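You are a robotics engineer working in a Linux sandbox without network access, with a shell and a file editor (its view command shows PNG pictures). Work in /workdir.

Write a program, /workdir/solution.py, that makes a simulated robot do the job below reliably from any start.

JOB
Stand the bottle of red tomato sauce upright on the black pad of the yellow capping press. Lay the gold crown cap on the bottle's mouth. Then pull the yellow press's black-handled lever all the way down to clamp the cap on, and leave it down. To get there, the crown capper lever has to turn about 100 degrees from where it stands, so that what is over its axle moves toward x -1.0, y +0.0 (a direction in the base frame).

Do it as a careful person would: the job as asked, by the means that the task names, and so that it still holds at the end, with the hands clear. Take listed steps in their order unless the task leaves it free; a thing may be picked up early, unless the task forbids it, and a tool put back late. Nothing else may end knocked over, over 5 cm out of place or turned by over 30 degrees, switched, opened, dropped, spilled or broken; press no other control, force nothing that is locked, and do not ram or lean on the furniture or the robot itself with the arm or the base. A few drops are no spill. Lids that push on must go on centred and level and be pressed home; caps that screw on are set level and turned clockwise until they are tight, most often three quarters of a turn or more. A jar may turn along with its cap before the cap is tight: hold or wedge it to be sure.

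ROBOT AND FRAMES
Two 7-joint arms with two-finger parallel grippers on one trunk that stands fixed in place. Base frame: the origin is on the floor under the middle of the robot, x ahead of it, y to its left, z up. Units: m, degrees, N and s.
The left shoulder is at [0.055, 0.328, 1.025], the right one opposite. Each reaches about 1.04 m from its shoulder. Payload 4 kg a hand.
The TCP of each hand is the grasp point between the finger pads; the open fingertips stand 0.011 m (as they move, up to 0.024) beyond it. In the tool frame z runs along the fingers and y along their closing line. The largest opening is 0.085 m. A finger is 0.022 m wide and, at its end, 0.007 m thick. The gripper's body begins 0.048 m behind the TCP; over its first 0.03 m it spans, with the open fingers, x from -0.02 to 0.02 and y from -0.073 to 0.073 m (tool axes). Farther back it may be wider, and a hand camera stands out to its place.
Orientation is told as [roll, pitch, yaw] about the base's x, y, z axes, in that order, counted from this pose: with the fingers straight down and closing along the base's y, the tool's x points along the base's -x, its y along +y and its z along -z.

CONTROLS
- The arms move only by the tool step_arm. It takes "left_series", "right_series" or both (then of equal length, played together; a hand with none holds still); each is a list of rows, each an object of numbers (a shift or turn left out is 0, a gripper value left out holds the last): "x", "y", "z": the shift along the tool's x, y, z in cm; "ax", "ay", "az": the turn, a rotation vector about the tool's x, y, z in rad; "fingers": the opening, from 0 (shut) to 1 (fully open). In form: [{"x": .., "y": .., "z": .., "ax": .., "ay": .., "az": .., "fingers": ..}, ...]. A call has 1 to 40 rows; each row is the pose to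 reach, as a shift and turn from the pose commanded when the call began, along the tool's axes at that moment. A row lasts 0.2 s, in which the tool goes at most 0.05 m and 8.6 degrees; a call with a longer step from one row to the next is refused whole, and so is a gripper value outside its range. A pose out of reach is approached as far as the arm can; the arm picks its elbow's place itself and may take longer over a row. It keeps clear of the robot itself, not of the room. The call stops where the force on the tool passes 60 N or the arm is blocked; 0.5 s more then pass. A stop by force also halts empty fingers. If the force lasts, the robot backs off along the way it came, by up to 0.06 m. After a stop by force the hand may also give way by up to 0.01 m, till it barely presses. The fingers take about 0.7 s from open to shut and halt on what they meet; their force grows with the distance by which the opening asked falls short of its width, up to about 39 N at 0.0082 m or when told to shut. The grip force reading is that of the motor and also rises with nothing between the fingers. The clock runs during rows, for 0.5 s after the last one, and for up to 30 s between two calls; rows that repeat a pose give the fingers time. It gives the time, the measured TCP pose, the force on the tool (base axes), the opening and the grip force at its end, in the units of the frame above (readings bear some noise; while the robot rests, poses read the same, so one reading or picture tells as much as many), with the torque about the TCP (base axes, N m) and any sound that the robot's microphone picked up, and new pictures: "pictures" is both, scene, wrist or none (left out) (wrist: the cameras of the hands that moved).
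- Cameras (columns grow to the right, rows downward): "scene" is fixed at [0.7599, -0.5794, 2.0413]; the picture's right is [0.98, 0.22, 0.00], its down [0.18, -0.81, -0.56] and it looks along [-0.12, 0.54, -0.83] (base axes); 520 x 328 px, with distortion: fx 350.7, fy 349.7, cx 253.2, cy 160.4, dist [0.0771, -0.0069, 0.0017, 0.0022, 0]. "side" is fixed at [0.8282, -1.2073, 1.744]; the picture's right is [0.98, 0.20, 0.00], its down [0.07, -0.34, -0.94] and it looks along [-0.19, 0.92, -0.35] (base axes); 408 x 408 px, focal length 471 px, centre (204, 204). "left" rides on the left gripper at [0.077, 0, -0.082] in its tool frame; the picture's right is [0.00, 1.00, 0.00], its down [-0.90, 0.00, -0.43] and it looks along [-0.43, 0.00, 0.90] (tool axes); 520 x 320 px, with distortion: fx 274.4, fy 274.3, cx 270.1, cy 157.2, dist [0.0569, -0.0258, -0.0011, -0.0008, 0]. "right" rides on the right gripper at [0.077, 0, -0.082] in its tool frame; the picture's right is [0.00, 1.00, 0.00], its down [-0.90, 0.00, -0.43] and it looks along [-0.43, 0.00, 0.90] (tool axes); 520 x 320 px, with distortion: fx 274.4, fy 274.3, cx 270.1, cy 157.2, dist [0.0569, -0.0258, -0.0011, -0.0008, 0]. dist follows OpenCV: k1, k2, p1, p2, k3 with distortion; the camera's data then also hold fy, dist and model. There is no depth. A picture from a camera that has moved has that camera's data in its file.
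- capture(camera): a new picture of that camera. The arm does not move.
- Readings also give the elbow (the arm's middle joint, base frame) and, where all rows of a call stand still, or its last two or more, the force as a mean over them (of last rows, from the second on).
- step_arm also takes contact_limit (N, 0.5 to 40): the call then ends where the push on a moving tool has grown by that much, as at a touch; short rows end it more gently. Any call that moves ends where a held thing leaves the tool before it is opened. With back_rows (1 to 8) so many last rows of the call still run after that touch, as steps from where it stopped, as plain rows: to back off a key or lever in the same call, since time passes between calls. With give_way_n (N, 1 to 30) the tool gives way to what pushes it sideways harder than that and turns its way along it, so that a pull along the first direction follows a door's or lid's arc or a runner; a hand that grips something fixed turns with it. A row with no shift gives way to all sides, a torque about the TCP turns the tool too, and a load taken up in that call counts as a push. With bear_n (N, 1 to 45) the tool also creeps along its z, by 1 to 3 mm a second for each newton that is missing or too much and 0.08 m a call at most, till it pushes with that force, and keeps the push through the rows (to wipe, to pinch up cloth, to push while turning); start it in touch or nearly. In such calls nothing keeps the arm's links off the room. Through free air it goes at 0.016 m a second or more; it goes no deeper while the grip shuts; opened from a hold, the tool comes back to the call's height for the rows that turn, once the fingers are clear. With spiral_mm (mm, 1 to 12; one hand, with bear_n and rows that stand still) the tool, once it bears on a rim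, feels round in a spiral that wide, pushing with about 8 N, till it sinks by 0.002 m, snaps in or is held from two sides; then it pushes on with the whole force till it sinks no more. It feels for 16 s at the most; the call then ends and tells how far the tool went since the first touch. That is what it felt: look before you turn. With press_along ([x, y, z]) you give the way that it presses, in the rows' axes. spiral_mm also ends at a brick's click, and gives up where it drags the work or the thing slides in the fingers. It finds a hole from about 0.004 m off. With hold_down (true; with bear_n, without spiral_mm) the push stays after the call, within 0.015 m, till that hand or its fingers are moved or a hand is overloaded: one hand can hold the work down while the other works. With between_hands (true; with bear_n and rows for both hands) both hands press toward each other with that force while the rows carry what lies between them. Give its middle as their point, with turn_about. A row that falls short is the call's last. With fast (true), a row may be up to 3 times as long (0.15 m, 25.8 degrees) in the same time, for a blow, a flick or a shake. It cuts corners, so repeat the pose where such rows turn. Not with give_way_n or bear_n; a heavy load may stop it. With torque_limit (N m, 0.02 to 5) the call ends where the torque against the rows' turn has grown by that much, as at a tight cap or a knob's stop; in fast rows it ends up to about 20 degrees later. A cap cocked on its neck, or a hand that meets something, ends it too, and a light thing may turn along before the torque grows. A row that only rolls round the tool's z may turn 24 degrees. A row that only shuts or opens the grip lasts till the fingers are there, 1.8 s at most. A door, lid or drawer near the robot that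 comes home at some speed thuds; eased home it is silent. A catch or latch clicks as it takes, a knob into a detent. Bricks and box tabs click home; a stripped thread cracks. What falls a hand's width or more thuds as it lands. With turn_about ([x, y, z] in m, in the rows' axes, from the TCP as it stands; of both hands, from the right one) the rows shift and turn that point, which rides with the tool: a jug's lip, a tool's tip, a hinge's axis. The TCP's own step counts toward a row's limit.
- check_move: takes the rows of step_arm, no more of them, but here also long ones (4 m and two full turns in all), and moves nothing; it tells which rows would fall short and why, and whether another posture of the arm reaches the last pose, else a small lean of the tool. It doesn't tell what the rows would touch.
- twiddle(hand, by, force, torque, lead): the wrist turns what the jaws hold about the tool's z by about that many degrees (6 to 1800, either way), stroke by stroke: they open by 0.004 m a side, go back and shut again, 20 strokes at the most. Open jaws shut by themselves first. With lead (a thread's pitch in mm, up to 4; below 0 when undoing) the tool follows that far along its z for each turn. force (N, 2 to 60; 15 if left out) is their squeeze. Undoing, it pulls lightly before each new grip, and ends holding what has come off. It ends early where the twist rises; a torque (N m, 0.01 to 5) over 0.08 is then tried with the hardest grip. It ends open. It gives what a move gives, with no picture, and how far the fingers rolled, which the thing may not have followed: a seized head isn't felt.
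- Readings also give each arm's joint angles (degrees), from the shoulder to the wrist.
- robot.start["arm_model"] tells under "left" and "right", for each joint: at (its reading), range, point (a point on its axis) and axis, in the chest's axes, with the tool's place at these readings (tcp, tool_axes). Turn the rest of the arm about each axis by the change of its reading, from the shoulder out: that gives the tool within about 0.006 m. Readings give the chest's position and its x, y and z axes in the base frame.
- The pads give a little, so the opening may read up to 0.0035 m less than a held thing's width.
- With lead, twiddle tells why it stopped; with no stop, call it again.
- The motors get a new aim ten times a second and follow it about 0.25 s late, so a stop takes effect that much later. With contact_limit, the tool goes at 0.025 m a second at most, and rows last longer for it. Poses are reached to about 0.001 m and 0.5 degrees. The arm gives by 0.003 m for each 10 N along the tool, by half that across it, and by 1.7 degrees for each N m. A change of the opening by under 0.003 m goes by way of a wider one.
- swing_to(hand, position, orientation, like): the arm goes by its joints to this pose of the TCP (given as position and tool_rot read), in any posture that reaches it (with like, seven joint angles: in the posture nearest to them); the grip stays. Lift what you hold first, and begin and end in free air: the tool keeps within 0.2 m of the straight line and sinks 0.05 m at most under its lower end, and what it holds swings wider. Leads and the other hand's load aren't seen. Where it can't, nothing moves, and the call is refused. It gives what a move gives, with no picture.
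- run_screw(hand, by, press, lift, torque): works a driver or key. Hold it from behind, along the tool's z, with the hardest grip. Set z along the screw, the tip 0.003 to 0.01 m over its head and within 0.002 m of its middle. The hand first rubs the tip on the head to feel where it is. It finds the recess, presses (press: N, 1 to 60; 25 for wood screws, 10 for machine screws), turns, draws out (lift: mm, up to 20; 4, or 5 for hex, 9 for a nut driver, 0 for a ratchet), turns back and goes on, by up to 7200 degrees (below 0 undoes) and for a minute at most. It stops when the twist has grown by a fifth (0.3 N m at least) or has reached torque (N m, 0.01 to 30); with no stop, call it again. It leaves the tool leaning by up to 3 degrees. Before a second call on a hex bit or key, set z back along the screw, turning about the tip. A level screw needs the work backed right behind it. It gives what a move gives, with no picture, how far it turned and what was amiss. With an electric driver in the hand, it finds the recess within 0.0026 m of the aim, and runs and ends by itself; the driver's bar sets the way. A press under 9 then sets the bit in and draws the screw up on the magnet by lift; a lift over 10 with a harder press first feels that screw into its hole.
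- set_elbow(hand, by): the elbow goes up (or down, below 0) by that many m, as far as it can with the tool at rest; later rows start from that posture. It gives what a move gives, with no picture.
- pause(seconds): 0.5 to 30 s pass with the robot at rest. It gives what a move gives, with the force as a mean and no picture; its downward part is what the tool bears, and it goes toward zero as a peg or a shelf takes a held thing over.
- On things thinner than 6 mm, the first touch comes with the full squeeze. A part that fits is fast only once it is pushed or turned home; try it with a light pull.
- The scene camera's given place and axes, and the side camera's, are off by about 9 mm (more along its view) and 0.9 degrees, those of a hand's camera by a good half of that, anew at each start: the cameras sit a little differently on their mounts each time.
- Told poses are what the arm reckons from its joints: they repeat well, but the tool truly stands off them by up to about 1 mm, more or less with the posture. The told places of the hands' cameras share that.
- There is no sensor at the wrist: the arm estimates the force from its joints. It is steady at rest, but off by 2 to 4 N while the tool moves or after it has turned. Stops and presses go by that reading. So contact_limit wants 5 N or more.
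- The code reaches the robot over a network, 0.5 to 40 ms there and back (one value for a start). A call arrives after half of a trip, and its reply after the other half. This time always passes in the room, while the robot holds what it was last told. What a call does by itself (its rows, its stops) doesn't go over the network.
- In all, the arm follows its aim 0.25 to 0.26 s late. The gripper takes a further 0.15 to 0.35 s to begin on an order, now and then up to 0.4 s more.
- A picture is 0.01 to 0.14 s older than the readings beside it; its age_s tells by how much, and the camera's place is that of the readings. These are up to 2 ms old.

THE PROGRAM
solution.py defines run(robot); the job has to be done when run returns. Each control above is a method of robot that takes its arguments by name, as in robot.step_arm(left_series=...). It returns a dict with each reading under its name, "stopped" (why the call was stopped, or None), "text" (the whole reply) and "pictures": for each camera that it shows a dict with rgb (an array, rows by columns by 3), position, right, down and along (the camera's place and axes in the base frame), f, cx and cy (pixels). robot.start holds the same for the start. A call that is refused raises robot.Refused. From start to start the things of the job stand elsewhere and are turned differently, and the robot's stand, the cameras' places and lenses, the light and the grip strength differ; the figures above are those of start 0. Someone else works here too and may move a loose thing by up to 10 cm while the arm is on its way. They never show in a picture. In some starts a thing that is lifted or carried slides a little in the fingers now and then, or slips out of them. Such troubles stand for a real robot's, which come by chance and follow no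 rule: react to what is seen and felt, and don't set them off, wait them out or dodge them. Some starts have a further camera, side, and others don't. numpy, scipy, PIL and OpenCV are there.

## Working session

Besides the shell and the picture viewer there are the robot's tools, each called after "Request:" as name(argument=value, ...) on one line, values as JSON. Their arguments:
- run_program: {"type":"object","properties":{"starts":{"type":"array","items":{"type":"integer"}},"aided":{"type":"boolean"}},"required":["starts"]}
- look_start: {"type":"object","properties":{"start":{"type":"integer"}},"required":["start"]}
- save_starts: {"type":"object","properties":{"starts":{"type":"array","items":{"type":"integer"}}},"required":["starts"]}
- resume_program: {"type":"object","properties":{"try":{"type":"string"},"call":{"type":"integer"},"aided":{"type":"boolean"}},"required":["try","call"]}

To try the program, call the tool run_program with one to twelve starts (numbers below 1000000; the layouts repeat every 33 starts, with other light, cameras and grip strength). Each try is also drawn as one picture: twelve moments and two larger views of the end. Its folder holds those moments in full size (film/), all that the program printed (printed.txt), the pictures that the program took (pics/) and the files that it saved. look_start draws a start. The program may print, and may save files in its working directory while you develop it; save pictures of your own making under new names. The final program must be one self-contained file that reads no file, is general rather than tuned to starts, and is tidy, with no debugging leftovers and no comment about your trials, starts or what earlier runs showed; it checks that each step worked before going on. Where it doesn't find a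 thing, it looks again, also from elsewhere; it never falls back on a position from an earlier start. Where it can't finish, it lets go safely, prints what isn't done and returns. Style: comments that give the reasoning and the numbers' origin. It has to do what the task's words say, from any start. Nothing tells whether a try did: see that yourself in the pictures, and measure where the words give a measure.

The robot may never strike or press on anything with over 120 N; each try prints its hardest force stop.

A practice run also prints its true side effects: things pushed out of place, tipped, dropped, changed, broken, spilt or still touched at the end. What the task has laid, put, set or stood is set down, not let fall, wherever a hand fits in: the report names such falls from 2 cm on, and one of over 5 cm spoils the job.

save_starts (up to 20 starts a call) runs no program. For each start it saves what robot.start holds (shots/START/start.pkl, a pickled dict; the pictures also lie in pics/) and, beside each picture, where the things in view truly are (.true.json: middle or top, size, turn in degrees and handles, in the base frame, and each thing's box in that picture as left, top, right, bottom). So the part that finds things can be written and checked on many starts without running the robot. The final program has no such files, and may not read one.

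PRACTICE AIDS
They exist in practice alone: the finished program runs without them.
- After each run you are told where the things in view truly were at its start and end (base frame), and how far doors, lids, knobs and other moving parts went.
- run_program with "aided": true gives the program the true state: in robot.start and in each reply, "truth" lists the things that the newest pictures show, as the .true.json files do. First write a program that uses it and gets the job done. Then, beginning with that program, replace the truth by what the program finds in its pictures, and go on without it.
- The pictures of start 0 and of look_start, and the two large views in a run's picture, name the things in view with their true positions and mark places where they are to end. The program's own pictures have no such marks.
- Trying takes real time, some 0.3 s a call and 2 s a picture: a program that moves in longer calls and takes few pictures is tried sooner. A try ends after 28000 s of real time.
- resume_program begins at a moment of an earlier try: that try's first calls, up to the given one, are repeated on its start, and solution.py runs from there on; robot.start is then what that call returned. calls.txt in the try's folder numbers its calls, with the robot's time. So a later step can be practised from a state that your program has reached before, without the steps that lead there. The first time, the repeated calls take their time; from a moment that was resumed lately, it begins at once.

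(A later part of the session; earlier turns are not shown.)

```bash
cd /workdir; sed -n 1340,1796p solution.py
```

```text
        while not any(match > PRESS_SURE for match, _ in sightings):
            if not spare_arms:
                raise GiveUp("the yellow press is not to be seen")
            sightings += [spot_press(view) for view in self.look_around(spare_arms.pop())]
        self.bench = Bench(*max(sightings, key=lambda sighting: sighting[0])[1])
        arms = sorted(self.arms, key=lambda arm: np.linalg.norm(arm.shoulder - self.bench.origin))
        if not any(self.calibrate(arm) for arm in arms):
            raise GiveUp("no hand gets a good look at the press")

    @staticmethod
    def look_around(arm):
        """Pictures ahead and to either side from over the hand's resting place, which is
        all the room that is known to be free."""
        home, views = arm.aim, []
        for azimuth in (-60, 0, 60):
            arm.go((home[0] + 0.08 * UP, leaning(azimuth, 15)), contact_limit=15)
            views.append(arm.look())
        arm.go(home)
        return views

    def calibrate(self, arm):
        """Look at the press in four well different orientations of the hand, which gives
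        both the bench and the way that this hand's camera sits on its mount.  The arm's own
        error of some 0.3 degrees counts with the distance, so the hand looks once more from
        near when the bottle is found and it may go low."""
        near = self.bottle is not None and self.done < 2
        if arm.exact or (arm.bench and not near):
            return True
        target = np.array([0.0, 0.08, 0.03])       # between the pads of press and corker
        blocks = self.room() + (bottle_blocks(self.bottle, 0.03) if near and not self.done else [])
        used, wanted = [], len(arm.sightings) + 4
        for _ in range(7):
            if self.press_views:
                ways = view_ways(self.bench, target, range(-60, 61, 20), (32, 45, 58),
                                 (0.25, 0.31, 0.38, 0.46) if near else (0.44, 0.52), (0, 90, 180, 270))
            else:
                ways = view_ways(self.bench, target, range(-45, 61, 15), (38, 48), (0.56, 0.62))
            ways = [(min([angle_between(R, S) for S in used] + [80]) / 50
                     - 3 * np.linalg.norm(p - self.bench.origin), [(p, R)]) for _, [(p, R)] in ways]
            if not self.begin(ways, blocks, MAX_OPENING, [arm], 0.03):
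                break
            used.append(arm.pose[1])
            view = arm.look()
            match, pose = polish_press(view, self.bench.pose_xy)
            if match < 0.7 and not self.press_views:
                match, pose = spot_press(view)
            edges = press_edges(view, Bench(*pose))
            if edges is None:
                continue
            arm.sightings.append((view, edges))
            self.press_views.append(view)
            if self.doubt:
                self.bench = fit_press(arm.sightings, Bench(*pose))[0]
                self.doubt = 0.012 if len(self.press_views) < 2 else 0.0
                blocks = self.room()
            if len(arm.sightings) == wanted:
                break
        if len(arm.sightings) < 2:
            return False
        fingers = finger_edges([view for view, _ in arm.sightings], fit_press(arm.sightings, self.bench)[1])
        arm.bench, arm.mount = fit_press(arm.sightings, self.bench, fingers)
        self.bench, arm.exact = arm.bench, near
        self.wine = wine_blocks(spot_wine(self.press_views, self.bench))
        return True

    # ---- finding the loose things
    def search(self, name, spots, see, height, distance):
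        """Look from near at one likely place after the other: where the thing was last, where
        the pictures at hand seem to show it, then all along the bench; then all once more, from
        other sides.  `spots` lists (match, place) in a picture, `see` says if a look found it."""
        last = [] if self.lost_at is None else [self.lost_at]
        for _ in range(2):
            views = [(View(self.robot.capture(camera=camera)["pictures"][camera]), bench)
                     for camera, bench in self.apparent.items()]
            if not last:
                views += [(view, self.bench) for view in self.press_views[:4]]
            leads = [lead for view, bench in views for lead in spots(view, bench) if lead[0] > 0.3]
            votes = [sum(match ** 2 for match, other in leads if np.linalg.norm(other - place) < 0.02)
                     for _, place in leads]
            targets = last + [leads[i][1] for i in np.argsort(votes)[::-1][:10]]
            targets += list(lattice((-0.08, 0.18), (0.13, -0.17, 0.4, -0.45), 0.0))
            targets.append(np.array([-0.1, -0.7, 0.0]))       # before the scales
            looked = []
            for target in targets:
                if all(np.linalg.norm(target - old) > 0.05 for old in looked):
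                    looked.append(target)
                    view = self.look_at(target + height * UP, distance)
                    if view and see(view, target):
                        self.lost_at = None
                        return
            self.park()
        raise GiveUp(f"the {name} is not to be found on the bench")

    def look_at(self, target, distance, slants=(25, 40, 55, 70)):
        """A hand's picture of that place with nothing in between, from a side drawn by lot."""
        blocks = BASE_PLATES + FURNITURE + self.wine
        blocks += bottle_blocks(self.bottle - 0.004 * UP) if self.done else []
        sights = [(azimuth, slant, far, roll) for azimuth in range(-90, 91, 15) for slant in slants
                  for far in (distance, 1.25 * distance) for roll in (0, 180)
                  if in_sight(target - far * leaning(azimuth, slant)[:, 2], target[None], blocks)[0]]
        likings = [0.5 * self.random.random() - abs(slant - 45) / 60 - 2 * far - roll / 900
                   for _, slant, far, roll in sights]
        begun = self.begin_work(lambda bench: [(liking, [bench.pose(*viewing(target, *sight))])
                                               for liking, sight in zip(likings, sights)],
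                                self.room(), MAX_OPENING, 0.02)
        return begun and begun[0].look()

    def search_bottle(self):
        def see(view, _):
            match, foot = spot_bottle(view, self.bench)
            self.bottle = foot if match > BOTTLE_SURE else None
            return self.bottle is not None

        self.search("bottle", lambda view, bench: [spot_bottle(view, bench)], see, 0.08, 0.45)

    def measure_bottle(self, view, near):
        """Find the bottle in a low view: about there, or wherever it has been moved."""
        fits = [fit_bottle(view, self.bench, place) for place in (near, spot_bottle(view, self.bench)[1])]
        match, foot = max(fits, key=lambda fit: fit[0])
        self.bottle, self.lost_at = (foot, None) if match > BOTTLE_FITS else (None, near)
        return self.bottle

    def cap_spots(self, view, bench):
        return cap_spots(view, bench, FURNITURE + bottle_blocks(self.bottle))

    def search_cap(self):
        self.search("cap", self.cap_spots, lambda view, near: self.measure_cap(view, near) is not None,
                    CAP_H, 0.24)

    def measure_cap(self, view, near):
        """Find the cap in a view from near: about there, or wherever else it lies."""
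        def best_of(places):
            fits = [(*fit_cap(view, self.bench, place, flipped), flipped)
                    for place in places for flipped in (False, True)]
            # A disc is the easier fit: from above, an upright cap can favour it by 0.17.
            fits = [(match - 0.21 * flipped, place, flipped) for match, place, flipped in fits
                    if np.linalg.norm(place - eye) < 0.36 and block_distance(place[None], BOLTS)[0] > 0.009]
            return max(fits, key=lambda fit: fit[0], default=(0.0, None, False))

        eye = self.bench.to_bench(view.position)
        match, place, flipped = best_of([near])
        if match < CAP_SURE:
            # Seen at under 20 degrees, a corner of the yellow plate passes for a cap.
            match, place, flipped = best_of([place for _, place in self.cap_spots(view, self.bench)
                                             if unit(eye - place)[2] > np.sin(np.radians(20))])
        if match < CAP_SURE:
            self.cap, self.lost_at = None, near
        else:
            # What the cap lies on gives its height better than the picture does.
            self.cap = standing(place) if place[2] < 0.1 else np.r_[place[:2], self.mouth()[2]]
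            self.flipped, self.lost_at = flipped, None
        return self.cap

    def approach(self, arm, stations, place, measure, blocks):
        """Close in on a thing from the first station to the last, and measure it anew at each
        before that, for it may be moved meanwhile.  Gives how far it is from `place` (base
        axes); or None, after backing out, if the way doesn't suit where it is now."""
        shift = np.zeros(3)
        for k in range(len(stations) - 1):
            seen = measure(arm.look(), place + shift @ self.bench.R)
            if seen is not None and np.linalg.norm(seen - place) < 0.012:
                new = self.bench.R @ (seen - place)
                ahead = [(p + new, R) for p, R in stations[k + 1:]]
                if arm.hand_gap(ahead, blocks, arm.opening) > 0 and arm.go(ahead[0], step=0.012):
                    shift = new
                    continue
            arm.go(*[(p + shift, R) for p, R in stations[k::-1]])
            return None
        return shift

    # ---- step 1: the bottle
    def stand_bottle(self):
        """Till the bottle is seen on the pad's middle.  The press clamps one that is up to
        0.005 m off, so later tries settle for less than the first."""
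        measured = False
        for attempt in range(8):
            if self.bottle is None:
                self.search_bottle()
            elif measured and np.linalg.norm(self.bottle - ON_PAD) < 0.0022 + 0.0003 * attempt:
                return
            place, blocks = self.bottle, self.room(bottle=False)
            begun = self.begin_work(lambda bench: bottle_ways(bench, place), blocks, MAX_OPENING, 0.004)
            if begun:
                arm, _, stations = begun
                shift = self.approach(arm, stations[:3], place, self.measure_bottle, blocks)
                if shift is not None:
                    self.carry_bottle(arm, stations, shift)
            else:
                # In a tight place the way may hang on millimetres, which only a low view gives.
                view = not measured and self.look_at(place + 0.08 * UP, 0.27, slants=(76, 88))
                if not view:
                    raise GiveUp("no arm finds a clear way to the bottle")
                self.measure_bottle(view, place)
            measured = True
        raise GiveUp("the bottle won't stand on the middle of the pad")

    def carry_bottle(self, arm, stations, shift):
        """Grip the bottle, bring it over the pad and set it down; or set it down on the way
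        if it can't be kept in the hand.  Then step back and measure where it stands."""
        lifted, gate, raised, over, down, _ = stations[3:]
        unloaded = arm.rest_force()[2]
        arm.grip(0.0)
        slid = 0.0
        arrived = self.holds_bottle(arm)
        # The way is made in short legs.  The full bottle weighs about 7 N; if the hand doesn't
        # bear that after one, the bottle has slid down in the fingers: lift it anew from there.
        for p, R in through([(lifted[0] + shift - 0.001 * UP, lifted[1]), gate, raised, over], 0.03, 12.0):
            if not arrived:
                break
            arrived = arm.go((p + slid * UP, R), step=0.012, degrees=4.0) and self.holds_bottle(arm)
            if arrived and unloaded - arm.rest_force()[2] < 2.5:
                self.set_down(arm, p[2] - down[0][2] + slid + PAD_TOP + 0.005)
                ground = self.under(arm.pose, BOTTLE_GRIP)[2]
                slid = max(arm.pose[0][2] - (down[0][2] - PAD_TOP + ground), 0.0)
                arrived = (self.holds_bottle(arm) and slid < 0.05
                           and arm.go((p + slid * UP, R), step=0.012))
        if self.holds_bottle(arm):
            self.set_down(arm, arm.pose[0][2] - down[0][2] + (0.004 if arrived else 0.015))
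        arm.grip(MAX_OPENING)
        foot = self.under(arm.pose, BOTTLE_GRIP)
        arm.go((arm.aim[0] - 0.12 * level(heading(arm.aim[1][:, 2])) + 0.02 * UP, arm.aim[1]), step=0.02)
        self.measure_bottle(arm.look(), foot)

    def under(self, pose, tool_point):
        """The place on the bench or a base plate under that point of the tool."""
        return standing(self.bench.to_bench(pose[0] + pose[1] @ tool_point))

    @staticmethod
    def holds_bottle(arm):
        return 0.052 < arm.width < 0.067

    @staticmethod
    def set_down(arm, most):
        """Lower what is held till it touches.  The force reading wanders while the arm
        moves, so a touch counts only if a second try ends at the same height."""
        lowest, last = arm.aim[0][2] - most, None
        for _ in range(5):
            if arm.shift((lowest - arm.aim[0][2]) * UP, step=0.004, contact_limit=6):
                return
            if last is not None and last - arm.pose[0][2] < 0.0015:
                return
            last = arm.pose[0][2]

    # ---- step 2: the cap
    def mouth(self):
        """Where the cap belongs.  The bottle was put on the pad's middle about as exactly as
        it was measured there, so the best guess lies halfway; that also suits the bell."""
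        return (self.bottle + ON_PAD) / 2 + BOTTLE_H * UP

    def cap_room(self):
        """The cap may touch the mouth, so the bottle counts a little lower than it is."""
        return self.room(bottle=False) + bottle_blocks(self.bottle - 0.008 * UP)

    def lay_cap(self):
        """Till the cap is seen on the mouth (True), or the bottle is no longer on the pad."""
        barred = 0
        for attempt in range(12):
            if self.bottle is None:
                return False
            if self.cap is None:
                self.search_cap()
            place, mouth, blocks = self.cap, self.mouth(), self.cap_room()
            # The bell centres a cap from 0.005 m off and jams on one 0.008 m off.
            if np.linalg.norm(place - mouth) < min(0.0042 + 0.0003 * attempt, 0.006) and not self.flipped:
                return True
            turning = self.flipped
            begun = self.begin_work(lambda bench: cap_turning_ways(bench, place) if turning
                                    else cap_ways(bench, place, mouth), blocks, CAP_OPENING, 0.002)
            if not begun:
                if not self.slide_cap():
                    self.cap, barred = None, barred + 1       # it may have been mistaken
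                if barred == 3:
                    raise GiveUp("no arm finds a clear way for the cap")
                continue
            arm, _, stations = begun
            shift = self.approach(arm, stations[:3], place, self.watch_cap, blocks)
            if shift is None or self.flipped != turning:
                if shift is not None:
                    arm.go(stations[1], stations[0])
                continue
            arm.grip(0.0)
            if self.carry_cap(arm, [(stations[3][0] + shift, stations[3][1])] + stations[4:-2]):
                if turning:
                    self.turn_cap_over(arm, *stations[-2:])
                else:
                    self.put_cap_on(arm, stations, shift)
        raise GiveUp("the cap won't lie on the middle of the bottle's mouth")

    def watch_cap(self, view, near):
        """As measure_cap, but a cap that is hidden behind a base plate stays as it was seen."""
        if shows_cap(self.bench.to_bench(view.position), near):
            return self.measure_cap(view, near)
        return near

    def carry_cap(self, arm, stations):
        """False, with the open hand lifted off, if the cap is missed or lost on the way."""
        for pose in [arm.aim] + stations:
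            if not ((pose is arm.aim or arm.go(pose, step=0.02, degrees=4.0)) and self.holds_cap(arm)):
                self.cap, self.lost_at = None, self.under(arm.pose, CAP_GRIP)
                if self.holds_cap(arm):
                    self.set_down(arm, arm.pose[0][2] - BENCH_Z)
                arm.grip(CAP_OPENING)
                arm.shift(0.02 * UP)
                return False
        return True

    @staticmethod
    def holds_cap(arm):
        return 0.024 < arm.width < 0.036

    def put_cap_on(self, arm, stations, shift):
        """Rise beside the bottle and lay the cap on.  A low look on the way up shows whether
        the bottle still stands where it was put; if not, the cap goes back to its place."""
        beside, risen, over = stations[-3:]
        if not self.carry_cap(arm, [(beside[0] + 0.06 * UP, beside[1])]):
            return
        stood = self.bottle
        seen = self.measure_bottle(arm.look(), stood)
        if seen is None or np.linalg.norm(seen - stood) > 0.005:
            back = stations[5:3:-1] + [(p + shift, R) for p, R in stations[3:1:-1]]
            if self.carry_cap(arm, back):
                arm.grip(CAP_OPENING)
                arm.go(stations[1], stations[0])
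            self.bottle, self.lost_at = None, stood
            return
        self.bottle = stood
        if not self.carry_cap(arm, [risen, over]):
            return
        arm.shift(-0.0077 * UP, step=0.002)
        arm.grip(CAP_OPENING)
        # Back out just over the cap; from 0.04 m farther off it shows clear of the fingers.
        arm.go(over, (over[0] + 0.04 * unit(risen[0] - over[0]), over[1]), step=0.008)
        self.measure_cap(arm.look(), self.mouth())
        arm.go(risen, step=0.02)

    def turn_cap_over(self, arm, lowered, away):
        if self.carry_cap(arm, [lowered]):
            arm.grip(CAP_OPENING)
            arm.go(away)
            self.cap, self.lost_at = None, self.under(lowered, CAP_GRIP)

    def slide_cap(self):
        """Slide the cap to where there is more room.  False if there is no way to do that."""
        def ways(bench):       # the fingers open for the look
            return [way for way in cap_sliding_ways(bench, place, blocks)
                    if self.arms[0].hand_gap(way[1][:1], blocks, CAP_OPENING) > 0.002]

        place, blocks = self.cap, self.room()
        begun = place[2] <= PAD_TOP and self.begin_work(ways, blocks, 0.0, 0.001)
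        if not begun:
            return False
        arm, _, (_, on, end, away) = begun
        arm.grip(CAP_OPENING)
        seen = self.watch_cap(arm.look(), place)
        arm.grip(0.0)
        if seen is None or np.linalg.norm(seen - place) > 0.006:
            return True
        arm.go((on[0] + self.bench.R @ (seen - place), on[1]), step=0.012)
        # Under 8 N the rubber holds the cap better than the wood does.
        arm.play([arm.aim] * 5 + through([arm.aim, end], 0.006, 4.0), bear_n=8,
                 press_along=(-UP @ on[1]).tolist())
        arm.aim = arm.pose
        arm.go(away, opening=0.0)
        self.cap, self.lost_at = None, self.under(end, shut_corner(0))
        return True

    # ---- step 3: the lever
    def pull_lever(self):
        """Bring the lever over by its handle, through the part of its way that takes no force."""
        choices = [(azimuth, tilts, side) for azimuth in (0, -60, -40, 40, 60, 80)
                   for tilts in ((80, 64), (90, 78), (100, 80), (90, 90), (110, 94)) for side in (1, -1)]
        for _ in range(4):
            begun = self.begin_work(
                lambda bench: [(0.3 * (choice[0] == 0), Pull(bench, *choice).stations(self.lever))
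                               for choice in choices], self.room(lever=False), HANDLE_OPENING, 0.004)
            if not begun:
                raise GiveUp("no arm finds a clear way to the lever")
            arm, pull = begun[0], Pull(self.bench, *choices[begun[1]])
            held = arm.go(pull.pose(self.lever), step=0.02)
            # The handle twists between the pads as it comes over; a fresh grip halfway eases that.
            while held and self.lever < LEVER_PULLED:
                arm.grip(0.0)
                angles = np.linspace(self.lever, min(self.lever + 45, LEVER_PULLED), 19)
                held = abs(arm.width - 2 * HANDLE_R) < 0.008
                if held:
                    arc = [pull.pose(angle) for angle in angles]
                    held = arm.play(arc[1:])
                    reached = arm.aim[0] if held else arm.pose[0]
                    self.lever = angles[np.argmin([np.linalg.norm(p - reached) for p, _ in arc])]
                arm.grip(0.045)
            arm.grip(HANDLE_OPENING)
            arm.go(pull.pose(self.lever, 0.08), step=0.02)
            if self.lever > LEVER_PULLED - 10:
                return
        raise GiveUp("the lever won't come over")

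    def press_lever(self):
        """Press the lever down to its stop, which the hand feels."""
        choices = [(azimuth, tilt, roll) for azimuth in (0, -20, 20, -40, 40)
                   for tilt in (25, 40, 55) for roll in (0, 180)]
        for force in (32, 40):
            begun = self.begin_work(
                lambda bench: [(-abs(choice[0]) / 150, Push(bench, *choice).stations(self.lever))
                               for choice in choices], self.room(lever=False), 0.0, 0.004)
            if not begun:
                raise GiveUp("no arm finds a clear way to press the lever home")
            arm, push = begun[0], Push(self.bench, *choices[begun[1]])
            arm.grip(0.0)
            arm.go(*[push.pose(angle) for angle in np.linspace(self.lever - 10, 95, 4)],
                   step=0.005, contact_limit=15)
            # The arm yields by up to 0.001 m a newton this way, so the aim runs on 0.06 m past
            # the stop.  It is one call, for the limit counts from the call's beginning.
            arm.play([push.pose(angle) for angle in np.linspace(push.angle(arm.aim), LEVER_DOWN + 14, 40)],
                     contact_limit=force)
            met, angle = arm.stopped, push.angle(arm.pose)
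            if met:
                self.lever = min(angle, LEVER_DOWN)
            arm.go(*[push.pose(self.lever - back) for back in (7, 14)], step=0.015)
            if met and abs(angle - LEVER_DOWN) < 3:
                return
        raise GiveUp("the lever doesn't go all the way down")

    # ---- all of it
    def run(self):
        self.find_press()
        for _ in range(3):
            self.done = 0
            self.stand_bottle()
            self.done = 1
            if self.lay_cap():
                break
        else:
            raise GiveUp("the bottle doesn't stay on the pad")
        self.done = 2
        self.pull_lever()
        self.press_lever()
        self.done = 3

    def let_go(self):
        """Set down whatever is still held, and take the arm out of the way."""
        arm = self.working
        if arm and arm.opening == 0 and arm.width > 0.01:
            if self.done < 2:
                self.set_down(arm, arm.pose[0][2] - BENCH_Z)
            arm.grip(MAX_OPENING)
            arm.shift(-0.08 * arm.aim[1][:, 2])
        self.park()


def run(robot):
    job = Job(robot)
    try:
        job.run()
    except Exception as trouble:       # whatever it is, the hand must still let go safely
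        steps = ["stand the bottle on the pad", "lay the cap on its mouth", "pull the lever down"]
        print(f"Not done: {'; '.join(steps[job.done:])} ({trouble}).")
    job.let_go()
```

```bash
cd /workdir/runs/026_start121; ls pics | tr '\n' ' '; echo; sed -n '95,175p' calls.txt | cut -c1-170; cat /workdir/dev/dev_log.py; cat /workdir/dev/dev_run.py; ls /workdir/dev
```

```text
000_left.json 000_left.png 000_right.json 000_right.png 000_scene.json 000_scene.png 000_side.json 000_side.png 003_left.json 003_left.png 014_left.json 014_left.png 019_left.json 019_left.png 028_left.json 028_left.png 029_scene.json 029_scene.png 030_side.json 030_side.png 035_left.json 035_left.png 042_left.json 042_left.png 047_left.json 047_left.png 051_left.json 051_left.png 060_left.json 060_left.png 068_left.json 068_left.png 070_left.json 070_left.png 113_left.json 113_left.png 114_scene.json 114_scene.png 115_side.json 115_side.png 120_left.json 120_left.png 130_left.json 130_left.png 135_scene.json 135_scene.png 136_side.json 136_side.png 141_left.json 141_left.png 145_left.json 145_left.png 150_left.json 150_left.png 154_left.json 154_left.png 157_left.json 157_left.png 166_left.json 166_left.png 173_left.json 173_left.png 180_left.json 180_left.png 181_scene.json 181_scene.png 182_side.json 182_side.png 185_left.json 185_left.png 188_left.json 188_left.png 195_left.json 195_left.png 208_left.json 208_left.png 211_left.json 211_left.png 215_left.json 215_left.png 219_left.json 219_left.png 225_left.json 225_left.png 232_left.json 232_left.png 233_scene.json 233_scene.png 234_side.json 234_side.png 237_left.json 237_left.png 240_left.json 240_left.png 246_left.json 246_left.png 254_left.json 254_left.png 258_left.json 258_left.png 261_left.json 261_left.png 266_left.json 266_left.png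 273_left.json 273_left.png 283_left.json 283_left.png 
95 142.0 s swing_to
96 145.0 s swing_to
97 145.7 s step_arm
98 145.7 s capture
99 151.0 s step_arm
100 154.1 s swing_to
101 156.5 s swing_to
102 159.1 s swing_to
103 161.4 s swing_to
104 162.1 s step_arm
105 163.6 s step_arm
106 163.7 s capture
107 165.2 s step_arm
108 166.7 s step_arm
109 170.8 s step_arm
110 171.9 s step_arm
111 171.9 s capture
112 171.9 s capture
113 174.5 s swing_to
114 176.9 s swing_to
115 179.2 s swing_to
116 180.9 s step_arm
117 180.9 s capture
118 183.5 s swing_to
119 184.2 s step_arm
120 184.2 s capture
121 187.5 s swing_to
122 189.9 s swing_to
123 192.4 s swing_to
124 193.1 s step_arm
125 193.1 s capture
126 195.6 s swing_to
127 196.3 s step_arm
128 196.3 s capture
129 199.9 s swing_to
130 200.6 s step_arm
131 200.6 s capture
132 203.3 s swing_to
133 204.6 s swing_to
134 208.2 s swing_to
135 210.3 s swing_to
136 212.5 s swing_to
137 214.7 s swing_to
138 215.4 s step_arm
139 215.4 s capture
140 218.7 s swing_to
141 220.7 s swing_to
142 222.3 s swing_to
143 224.0 s swing_to
144 224.7 s step_arm
145 224.7 s capture
146 227.7 s swing_to
147 229.7 s swing_to
148 232.2 s swing_to
149 234.6 s swing_to
150 235.3 s step_arm
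151 235.3 s capture
152 237.1 s capture
153 237.2 s capture
154 240.4 s swing_to
155 241.2 s step_arm
156 241.2 s capture
157 243.9 s swing_to
158 244.6 s step_arm
159 244.6 s capture
160 248.1 s swing_to
161 250.6 s swing_to
162 252.2 s swing_to
163 253.9 s swing_to
164 254.6 s step_arm
165 254.6 s capture
166 257.3 s swing_to
167 258.9 s swing_to
168 260.5 s swing_to
169 262.1 s swing_to
170 264.1 s swing_to
171 266.1 s swing_to
172 268.2 s swing_to
173 270.1 s swing_to
174 272.1 s swing_to
175 272.8 s step_arm

# ---- development logging
import pickle,time,traceback,sys
np.set_printoptions(precision=4,suppress=True,linewidth=170)
class Logged:
    def __init__(s,robot):
        s.r=robot;s.start=robot.start;s.Refused=robot.Refused;s.truth={t['name']:t for t in robot.start.get('truth',[])};s.pics=[];s.job=None;s.t=0;s.n=0;s.fresh={}
    def __getattr__(s,name):
        f=getattr(s.r,name)
        def g(**k):
            st=[fr.name for fr in traceback.extract_stack()[:-1]];tag='/'.join(n for n in st if n not in('run','_run_module_as_main','_run_code','w','rf','gr','<module>','main','play','go','g','<lambda>','<genexpr>'))
            s.n+=1
            try: r=f(**k)
            except s.Refused as e:
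                print('   REFUSED',name,tag,str(e)[:200]);raise
            s.t=r.get('time_s',s.t)
            if r.get('stopped'): (det if 'as much as was asked' in r['stopped'] else lambda *a:(print(*a),det(*a)))('   STOP #%d t=%.0f'%(s.n,s.t),tag,r['stopped'][:110],[r[a+'_contact_force'] for a in('left','right') if a+'_series' in k])
            snd=[l for l in r.get('text','').split('\n') if 'sound' in l.lower() or 'heard' in l.lower()]
            if snd: det('   SOUND #%d'%s.n,tag,snd)
            if name=='capture':
                s.fresh={t['name']:t for t in r.get('truth',[])};s.truth.update(s.fresh)
                arm=[a for a in s.job.arms if a.name==k['camera']]
                s.pics.append(dict(tag=tag,n=s.n,cam=k['camera'],pic=r['pictures'][k['camera']],truth=dict(s.fresh),pose=arm[0].pose if arm else None,width=arm[0].width if arm else None,mount=arm[0].mount if arm else None,bench=tuple(s.job.bench.pose_xy) if s.job.bench else None))
            return r
        return g
    def dump(s):
        pickle.dump(dict(start=s.start,pics=s.pics),open('pics.pkl','wb'))

# ---- dev: vision-only run that logs errors against truth
import io
DET=open('detail.txt','w')
def det(*a): print(*a,file=DET,flush=True)
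def TBench():
    q=LOG.truth.get('capper bottle stand');return q and Bench(q['top'][0],q['top'][1],q['yaw']+90)
def terr(name,place,dz):
    t=LOG.fresh.get(name);B=TBench()
    if t is None or B is None: return 'notruth'
    p=B.to_bench(t['centre'])-dz*UP
    return ('true %s tilt %s'%((p*1e3).round(0),t.get('tilt')))+('' if place is None else ' err %s'%((place-p)*1e3).round(1))
def wrapm(cls,name,show):
    f=getattr(cls,name)
    def w(self,*a,**k):
        t=time.process_time();r=f(self,*a,**k)
        det('#%d t=%.0f %s %s (%.1fs)'%(LOG.n,LOG.t,name,show(self,r,*a),time.process_time()-t));return r
    setattr(cls,name,w)
def wrapf(name,show):
    f=globals()[name]
    def w(*a,**k):
        r=f(*a,**k);det('      ',name,show(r,*a));return r
    globals()[name]=w
wrapf('fit_bottle',lambda r,*a:'%.2f'%r[0]);wrapf('fit_cap',lambda r,*a:'%.2f %s %s'%(r[0],(r[1]*1e3).round(1),'F' if a[3] else ''));wrapf('spot_bottle',lambda r,*a:'%.2f %s'%(r[0],(r[1]*1e3).round(0)))
wrapf('cap_spots',lambda r,*a:' '.join('%.2f%s'%(m,(p[:2]*1e3).round(0)) for m,p in r));wrapf('press_edges',lambda r,*a:None if r is None else len(r))
wrapm(Job,'measure_bottle',lambda s,r,*a:'%s %s'%(None if r is None else (r*1e3).round(1),terr('sauce bottle',r,0.11)))
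wrapm(Job,'measure_cap',lambda s,r,*a:'%s %s %s'%(None if r is None else (r*1e3).round(1),'FLIP' if s.flipped else '',terr('crown cap',r,0.003)))
wrapm(Job,'search_bottle',lambda s,r:terr('sauce bottle',s.bottle,0.11))
_cal=Job.calibrate
def cal(s,a):
    n=len(a.sightings),LOG.n;r=_cal(s,a)
    if n[1]!=LOG.n: det('#%d t=%.0f calibrate %s %s %s n=%d wine %s'%(LOG.n,LOG.t,a.name,r,TBench() and ((s.bench.pose_xy-TBench().pose_xy)*(1e3,1e3,1)).round(1),len(a.sightings),(s.wine[0][[0,1,3,4]]*1e3).round()))
    return r
Job.calibrate=cal
wrapm(Job,'begin_work',lambda s,r,*a:r and (r[0].name,int(r[1])))
for n in('carry_bottle','slide_cap','turn_cap_over','put_cap_on','pull_lever','press_lever','rise','look_at'):
    if n!='rise': wrapm(Job,n,lambda s,r,*a:'')
wrapm(Job,'approach',lambda s,r,*a:None if r is None else (r*1e3).round(1))
wrapm(Job,'carry_cap',lambda s,r,*a:'%s w=%.4f'%(r,a[0].width))
_an=Push.angle
def an(s,pose):
    a=_an(s,pose)
    if a>96: det('   pressed to %.1f'%a)
    return a
Push.angle=an
_rf=Arm.rest_force
def rf(self):
    f=_rf(self);det('       force',f,self.width);return f
Arm.rest_force=rf
_gr=Arm.grip
def gr(self,o):
    _gr(self,o)
    if o==0: det('       grip',self.width)
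Arm.grip=gr
_run=run;_Job=Job
class Job(_Job):
    def __init__(s,r): LOG.job=s;super().__init__(r)
def run(robot):
    global LOG
    LOG=Logged(robot)
    try: _run(LOG);print('calls',LOG.n,'cpu %.0f'%time.process_time())
    except Exception: print(traceback.format_exc()[-700:])
    finally: LOG.dump()
_pl=Arm.play
def pl(self,poses,*a,**k):
    ok=_pl(self,poses,*a,**k)
    if not ok and not self.stopped: print('   MISS #%d'%LOG.n,'short' if self.short else '',((self.pose[0]-poses[-1][0])*1e3).round(),[fr.name for fr in traceback.extract_stack()[-4:-1]])
    return ok
Arm.play=pl
wrapf('finger_edges',lambda r,*a:r and len(r[1]))
an1.py
an2.py
an3.py
an4.py
an5.py
an6.py
an7.py
b1.py
b2.py
b3.py
b4.py
b5.py
base.py
bdata.pkl
c1.py
c10.py
c11.py
c12.py
c13.py
c14.py
c15.py
c16.py
c17.py
c18.py
c19.py
c2.py
c20.py
c21.py
c22.py
c23.py
c24.py
c25.py
c26.py
c27.py
c28.py
c29.py
c3.py
c30.py
c31.py
c32.py
c33.py
c34.py
c35.py
c4.py
c5.py
c6.py
c7.py
c8.py
c9.py
cdata.pkl
corr0.npy
dev_blind.py
dev_log.py
dev_run.py
dev_tol.py
dev_truth.py
ex1.py
ex2.py
ex3.py
ex4.py
ex5.py
ex6.py
exh.py
f1.py
f2.py
f3.py
f4.py
f5.py
f6.py
f7.py
h1.py
h2.py
k1.py
k2.py
k3.py
k4.py
lib.py
mk.sh
old
p0_head.py
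p1_geom.py
p2_arm.py
p3_view.py
p4_fit.py
p4b_things.py
p5_ways.py
p6_job.py
r1.py
r2.py
r3.py
t1.py
t2.py
t3.py
t4.py
t5.py
tr.py
x_survey.py
```

```bash
cd /workdir/runs/026_start121; python3 -c "
from PIL import Image,ImageDraw
n=['113_left','120_left','130_left','141_left','145_left','150_left','114_scene','135_scene','000_scene']
W=Image.new('RGB',(520*3,328*3))
for i,k in enumerate(n):
    im=Image.open('pics/%s.png'%k).convert('RGB');ImageDraw.Draw(im).text((4,4),k,fill=(0,255,255));W.paste(im,(520*(i%3),328*(i//3)))
W.save('/tmp/a.png')"
```

```text
(no output)
```

View /tmp/a.png

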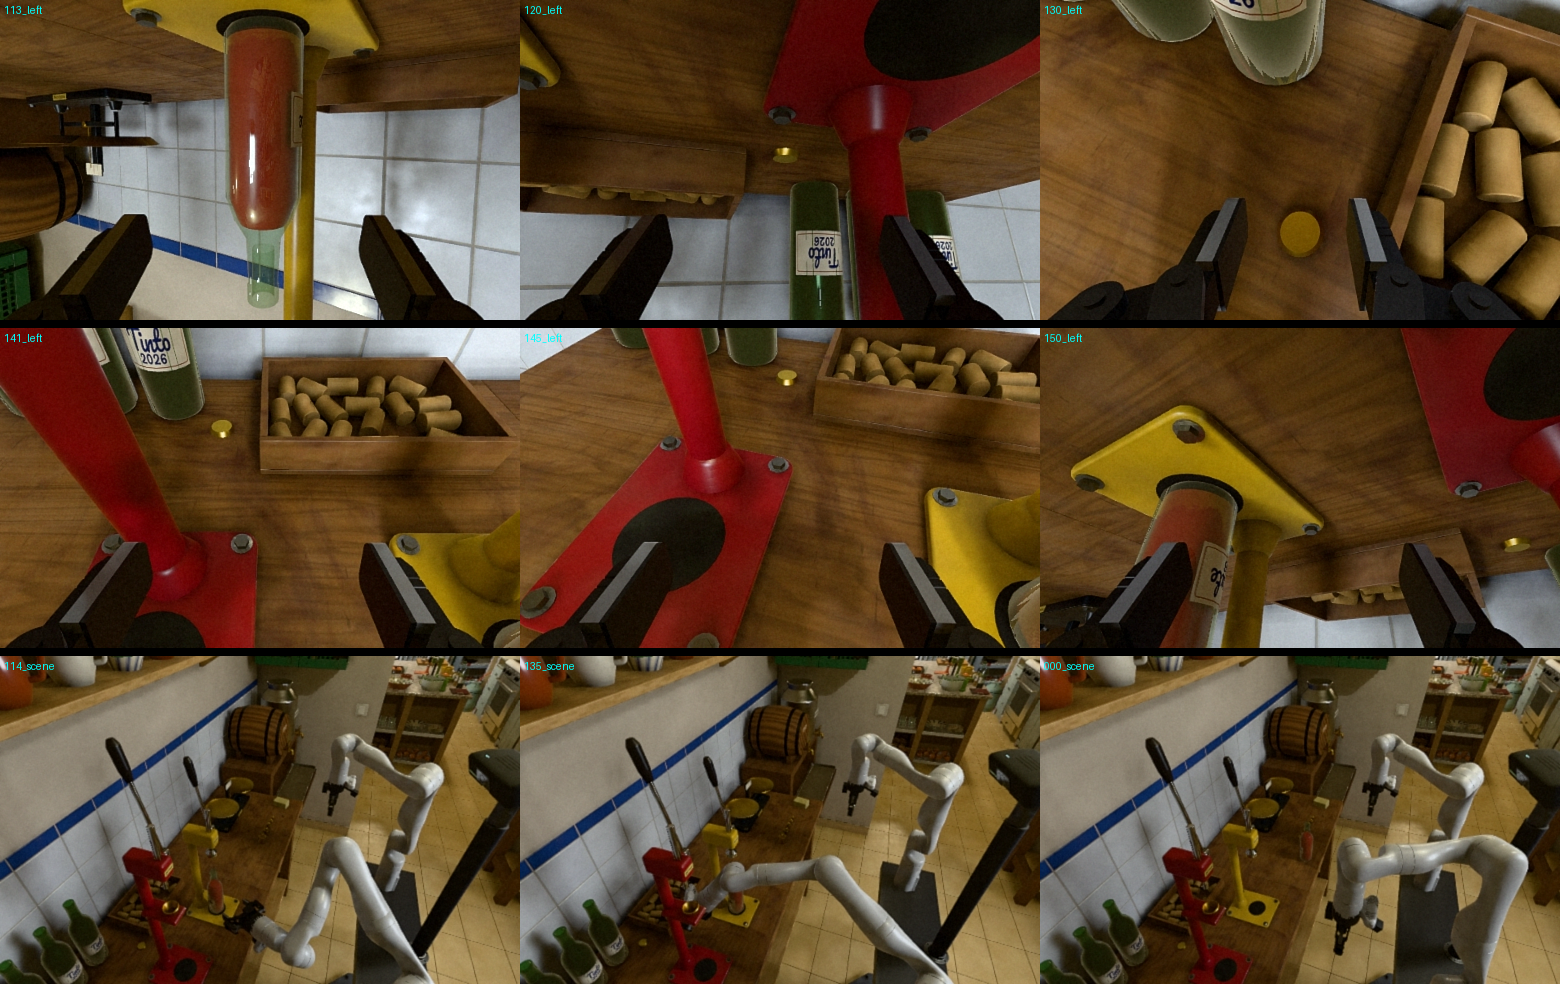

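```bash
cd /workdir/dev; cp ../solution.py old/clean_v8.py; sh mk.sh dev_log.py dev_run.py; cat mk.sh; cat /workdir/runs/026_start121/pics/130_left.json | head -40 | tr -d ' \n'
```

```text
cd /workdir/dev; cat p0_head.py p1_geom.py p3_view.py $( [ -f p4_fit.py ] && echo p4_fit.py) p4b_things.py p2_arm.py p5_ways.py p6_job.py "$@" > ../solution.py; python3 -m py_compile ../solution.py
{"position":[0.9268,0.389,1.0568],"right":[0.4023,-0.9154,0.0029],"down":[-0.8776,-0.3866,-0.2835],"along":[0.2607,0.1115,-0.9589],"f":274.4,"cx":270.1,"cy":157.2,"fy":274.3,"dist":[0.0569,-0.0258,-0.0011,-0.0008,0],"model":"radial","age_s":0.084}
```

Request:
run_program(starts=[121], aided=true)

```text
start 121: the program ran to its end; ended at 341 s after 206 calls; force stops 0; side effects: none; picture: runs/027_start121/film.png
truly, at the start (base frame, m): sauce bottle middle [0.632, -0.193, 0.97], turned 99.0 degrees; capper bottle stand top [0.736, 0.16, 0.87], turned -90.0 degrees; crown cap middle [0.934, 0.392, 0.863], turned 179.0 degrees; first sauce bottle mouth top [0.632, -0.193, 1.08], turned 99.0 degrees; crown capper lever middle [0.79, 0.116, 1.407], turned to 0.0 degrees (shut 0.0, open 105.0); brass weight middle [0.686, -0.3, 0.891], turned -90.0 degrees; brass weight middle [0.686, -0.37, 0.883], turned -90.0 degrees; brass weight middle [0.686, -0.425, 0.878], turned -90.0 degrees; crown capper ram middle [0.736, 0.16, 1.243], slid to 0.0 (shut 0.0, open 0.088); brass weight middle [0.686, -0.47, 0.874], turned -90.0 degrees; brass weight middle [0.686, -0.51, 0.871], turned -90.0 degrees
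truly, at the end (base frame, m): sauce bottle middle [0.737, 0.16, 0.98], turned 129.0 degrees; capper bottle stand top [0.736, 0.16, 0.87], turned -90.0 degrees; crown cap middle [-29.15, 38.05, -99.997], turned 154.0 degrees; first sauce bottle mouth top [0.737, 0.16, 1.09], turned 129.0 degrees; crown capper lever middle [0.599, 0.116, 1.247], turned to 103.2 degrees (shut 0.0, open 105.0); brass weight middle [0.686, -0.3, 0.891], turned -90.0 degrees; brass weight middle [0.686, -0.37, 0.883], turned -90.0 degrees; crown capper ram middle [0.736, 0.16, 1.156], slid to 0.0865 (shut 0.0, open 0.088); brass weight middle [0.686, -0.425, 0.878], turned -90.0 degrees; brass weight middle [0.686, -0.47, 0.874], turned -90.0 degrees; brass weight middle [0.686, -0.51, 0.871], turned -90.0 degrees
truly, parts that move: crown capper lever turns from 0 (shut) to 105 (open) degrees: 0 at the start, 0 to 103.3 on the way, 103.2 at the end; crown capper ram slides from 0 (shut) to 88 (open) mm: 0 at the start, 0 to 86.5 on the way, 86.5 at the end; bottle corker ram slides from 0 (shut) to 100 (open) mm: 0 at the start, 0 to 0 on the way, 0 at the end; bottling bench cork drawer slides from 0 (shut) to 234 (open) mm: 0 at the start, 0 to 0 on the way, 0 at the end; bottling bench cap drawer slides from 0 (shut) to 234 (open) mm: 0 at the start, 0 to 0 on the way, 0 at the end; bottle corker lever turns from 0 (shut) to 105 (open) degrees: 0 at the start, 0 to 0 on the way, 0 at the end; left balance pan slides from 0 (shut) to 20 (open) mm: 0 at the start, 0 to 0 on the way, 0 at the end; bottling bench label drawer slides from 0 (shut) to 234 (open) mm: 0 at the start, 0 to 0 on the way, 0 at the end
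calls 206 cpu 24
```

```bash
cd /workdir/runs; sed -n '/search_bottle/,$p' 027_start121/detail.txt | grep -v force | cut -c1-200 | sed -n 15,70p; diff <(head -112 026_start121/calls.txt) <(head -112 027_start121/calls.txt) | head -20
```

```text
       fit_bottle 0.56
#56 t=94 measure_bottle [-103.3 -353.6    0. ] true [-104. -353.   -0.] tilt 0 err [ 0.7 -0.6  0. ] (0.2s)
#57 t=96 approach [1.9 2.9 0. ] (0.4s)
       grip 0.0611
       spot_bottle 0.98 [-7. -1. 10.]
       fit_bottle 0.77
       fit_bottle 0.77
#92 t=136 measure_bottle [ 1.2 -1.4 10. ] true [ 1.  0. 10.] tilt 0 err [ 0.2 -1.4  0. ] (0.2s)
#92 t=136 carry_bottle  (0.4s)
       cap_spots 
       cap_spots 0.35[30. 84.] 0.22[ 74. 196.] 0.21[-50.   4.]
       cap_spots 0.52[198. 236.] 0.31[126.  20.] 0.27[302. 396.]
       cap_spots 0.48[206. 236.] 0.23[306. 300.] 0.22[126.  16.]
       cap_spots 0.29[126.  -4.] 0.27[198. 232.] 0.26[ 54. 472.]
       cap_spots 0.59[198. 232.] 0.32[306. 296.] 0.26[ 2. 56.]
#98 t=146 begin_work ('left', 128) (0.3s)
#99 t=146 look_at  (0.4s)
       fit_cap 0.40 [197.9 232.7   0. ] 
       fit_cap -0.08 [186.8 221.6  -0.8] F
       cap_spots 0.38[198. 236.] 0.27[302. 472.] 0.26[298. 380.]
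       fit_cap 0.40 [197.9 232.7   0. ] 
       fit_cap -0.08 [186.8 221.6  -0.8] F
#99 t=146 measure_cap None  true [198. 232.   0.] tilt 0 (0.2s)
#102 t=150 begin_work ('left', 122) (0.5s)
#103 t=150 look_at  (0.6s)
       fit_cap 0.03 [34.8 86.9  0.2] 
       fit_cap -0.10 [43.4 84.9  0.2] F
       cap_spots 0.36[-6. 52.] 0.32[190. 232.] 0.32[58. 52.]
       fit_cap 0.20 [-7.8 53.7 11.2] 
       fit_cap 0.23 [-9.2 51.3 10.5] F
       fit_cap 0.20 [196.7 231.8  -0. ] 
       fit_cap -0.13 [184.8 213.5  -0.6] F
       fit_cap 0.24 [58.6 53.8 10.2] 
       fit_cap -0.08 [60.2 52.1 10.5] F
#103 t=150 measure_cap None  true [198. 232.   0.] tilt 0 (0.3s)
#103 t=150 begin_work None (0.0s)
#103 t=150 look_at  (0.1s)
#108 t=160 begin_work ('left', 74) (0.3s)
#109 t=160 look_at  (0.4s)
       fit_cap 0.19 [123.6  34.7  -0.2] 
       fit_cap 0.17 [128.5  25.3   0.1] F
       cap_spots 0.36[114.  52.] 0.32[ 2. 60.] 0.27[194. 220.]
       fit_cap 0.43 [110.2  47.9  -1.2] 
       fit_cap -0.07 [106.4  45.4  -0.3] F
       fit_cap 0.07 [ 7.5 53.4  8.9] 
       fit_cap 0.24 [-7.9 60.9 10.3] F
#109 t=160 measure_cap None  true [198. 232.   0.] tilt 0 (0.3s)
#111 t=164 begin_work ('left', 36) (0.6s)
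#112 t=164 look_at  (0.7s)
       fit_cap 0.12 [-97.1 111.2   1.2] 
       fit_cap 0.07 [-78.3 118.9  -0.1] F
       cap_spots 0.37[66. 64.] 0.30[-2. 60.] 0.29[-30. -48.]
       fit_cap 0.39 [64.7 65.5 10.4] 
       fit_cap 0.24 [63.9 62.8 10.4] F
       fit_cap 0.14 [-12.1  58.1  12.1] 
       fit_cap 0.30 [-12.8  63.2  11.5] F
1,3c1,3
< 1 2.5 s swing_to
< 2 3.2 s step_arm
< 3 3.2 s capture
---
> 1 2.4 s swing_to
> 2 3.1 s step_arm
> 3 3.1 s capture
5c5
< 5 7.8 s swing_to
---
> 5 7.7 s swing_to
7c7
< 7 11.7 s swing_to
---
> 7 11.6 s swing_to
9c9
< 9 16.5 s swing_to
---
> 9 16.4 s swing_to
```

```bash
cd /workdir; cat > solution.py <<'E'
def run(robot):
    s=robot.start
    print(s['time_s'],s['left_position'],s['left_tool_rot'],s['left_grip_width'],s['left_contact_force'])
    for c in ('left','scene'):
        r=robot.capture(camera=c)
        print(c,[(t['name'],t.get('centre')) for t in r.get('truth',[]) if t['name']=='crown cap'])
E
```

```text
(no output)
```

Request:
resume_program(try="026_start121", call=108, aided=true)

```text
start 121: the program ran to its end; ended at 167 s after 2 calls; force stops 0; side effects: none; picture: runs/028_start121/film.png
truly, at the start (base frame, m): sauce bottle middle [0.632, -0.193, 0.97], turned 99.0 degrees; capper bottle stand top [0.736, 0.16, 0.87], turned -90.0 degrees; crown cap middle [0.934, 0.392, 0.863], turned 179.0 degrees; first sauce bottle mouth top [0.632, -0.193, 1.08], turned 99.0 degrees; crown capper lever middle [0.79, 0.116, 1.407], turned to 0.0 degrees (shut 0.0, open 105.0); brass weight middle [0.686, -0.3, 0.891], turned -90.0 degrees; brass weight middle [0.686, -0.37, 0.883], turned -90.0 degrees; brass weight middle [0.686, -0.425, 0.878], turned -90.0 degrees; crown capper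 ram middle [0.736, 0.16, 1.243], slid to 0.0 (shut 0.0, open 0.088); brass weight middle [0.686, -0.47, 0.874], turned -90.0 degrees; brass weight middle [0.686, -0.51, 0.871], turned -90.0 degrees
truly, at the end (base frame, m): sauce bottle middle [0.737, 0.16, 0.98], turned 129.0 degrees; capper bottle stand top [0.736, 0.16, 0.87], turned -90.0 degrees; crown cap middle [1.006, 0.402, 0.863], turned -178.0 degrees; first sauce bottle mouth top [0.737, 0.16, 1.09], turned 129.0 degrees; crown capper lever middle [0.79, 0.116, 1.407], turned to 0.0 degrees (shut 0.0, open 105.0); cork middle [0.962, 0.324, 0.88], turned 105.0 degrees; cork middle [1.013, 0.326, 0.88], turned 93.0 degrees; cork middle [0.969, 0.289, 0.88], turned 63.0 degrees; cork middle [1.024, 0.292, 0.88], turned 105.0 degrees; cork middle [0.967, 0.258, 0.88], turned 69.0 degrees; cork middle [1.068, 0.315, 0.88], turned 90.0 degrees; cork middle [1.021, 0.259, 0.88], turned 116.0 degrees; new wine bottle middle [1.059, 0.47, 1.01], turned -90.0 degrees; cork middle [0.952, 0.214, 0.88], turned -178.0 degrees; cork middle [1.07, 0.278, 0.88], turned 138.0 degrees; cork middle [0.993, 0.212, 0.88], turned -113.0 degrees
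truly, parts that move: crown capper lever turns from 0 (shut) to 105 (open) degrees: 0 at the start, 0 to 0 on the way, 0 at the end; crown capper ram slides from 0 (shut) to 88 (open) mm: 0 at the start, 0 to 0 on the way, 0 at the end; bottle corker ram slides from 0 (shut) to 100 (open) mm: 0 at the start, 0 to 0 on the way, 0 at the end; bottling bench cork drawer slides from 0 (shut) to 234 (open) mm: 0 at the start, 0 to 0 on the way, 0 at the end; bottling bench cap drawer slides from 0 (shut) to 234 (open) mm: 0 at the start, 0 to 0 on the way, 0 at the end; bottle corker lever turns from 0 (shut) to 105 (open) degrees: 0 at the start, 0 to 0 on the way, 0 at the end; left balance pan slides from 0 (shut) to 20 (open) mm: 0 at the start, 0 to 0 on the way, 0 at the end; bottling bench label drawer slides from 0 (shut) to 234 (open) mm: 0 at the start, 0 to 0 on the way, 0 at the end
166.7 [0.9281, 0.3909, 0.8931] [0.2, 42.0, -156.2] 0.0 [-2.0, 4.3, -1.7]
left [('crown cap', [1.006, 0.402, 0.863])]
scene [('crown cap', [1.006, 0.402, 0.863])]
```

Request:
resume_program(try="026_start121", call=109, aided=true)

```text
start 121: the program ran to its end; ended at 171 s after 2 calls; force stops 0; side effects: none; picture: runs/029_start121/film.png
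truly, at the start (base frame, m): sauce bottle middle [0.632, -0.193, 0.97], turned 99.0 degrees; capper bottle stand top [0.736, 0.16, 0.87], turned -90.0 degrees; crown cap middle [0.934, 0.392, 0.863], turned 179.0 degrees; first sauce bottle mouth top [0.632, -0.193, 1.08], turned 99.0 degrees; crown capper lever middle [0.79, 0.116, 1.407], turned to 0.0 degrees (shut 0.0, open 105.0); brass weight middle [0.686, -0.3, 0.891], turned -90.0 degrees; brass weight middle [0.686, -0.37, 0.883], turned -90.0 degrees; brass weight middle [0.686, -0.425, 0.878], turned -90.0 degrees; crown capper ram middle [0.736, 0.16, 1.243], slid to 0.0 (shut 0.0, open 0.088); brass weight middle [0.686, -0.47, 0.874], turned -90.0 degrees; brass weight middle [0.686, -0.51, 0.871], turned -90.0 degrees
truly, at the end (base frame, m): sauce bottle middle [0.737, 0.16, 0.98], turned 129.0 degrees; capper bottle stand top [0.736, 0.16, 0.87], turned -90.0 degrees; crown cap middle [1.006, 0.402, 0.863], turned -178.0 degrees; first sauce bottle mouth top [0.737, 0.16, 1.09], turned 129.0 degrees; crown capper lever middle [0.79, 0.116, 1.407], turned to 0.0 degrees (shut 0.0, open 105.0); cork middle [0.962, 0.324, 0.88], turned 105.0 degrees; cork middle [0.969, 0.289, 0.88], turned 63.0 degrees; cork middle [0.967, 0.258, 0.88], turned 69.0 degrees; cork middle [1.013, 0.326, 0.88], turned 93.0 degrees; cork middle [0.952, 0.214, 0.88], turned -178.0 degrees; cork middle [1.024, 0.292, 0.88], turned 105.0 degrees; cork middle [1.021, 0.259, 0.88], turned 116.0 degrees; cork middle [0.993, 0.212, 0.88], turned -113.0 degrees; wooden tray middle [1.016, 0.22, 0.885], turned -90.0 degrees; cork middle [1.068, 0.315, 0.88], turned 90.0 degrees; cork middle [1.032, 0.219, 0.88], turned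 176.0 degrees
truly, parts that move: crown capper lever turns from 0 (shut) to 105 (open) degrees: 0 at the start, 0 to 0 on the way, 0 at the end; crown capper ram slides from 0 (shut) to 88 (open) mm: 0 at the start, 0 to 0 on the way, 0 at the end
170.8 [0.8829, 0.3392, 0.8847] [0.2, 43.1, -156.0] 0.0 [0.6, 6.8, 6.7]
left [('crown cap', [1.006, 0.402, 0.863])]
scene [('crown cap', [1.006, 0.402, 0.863])]
```

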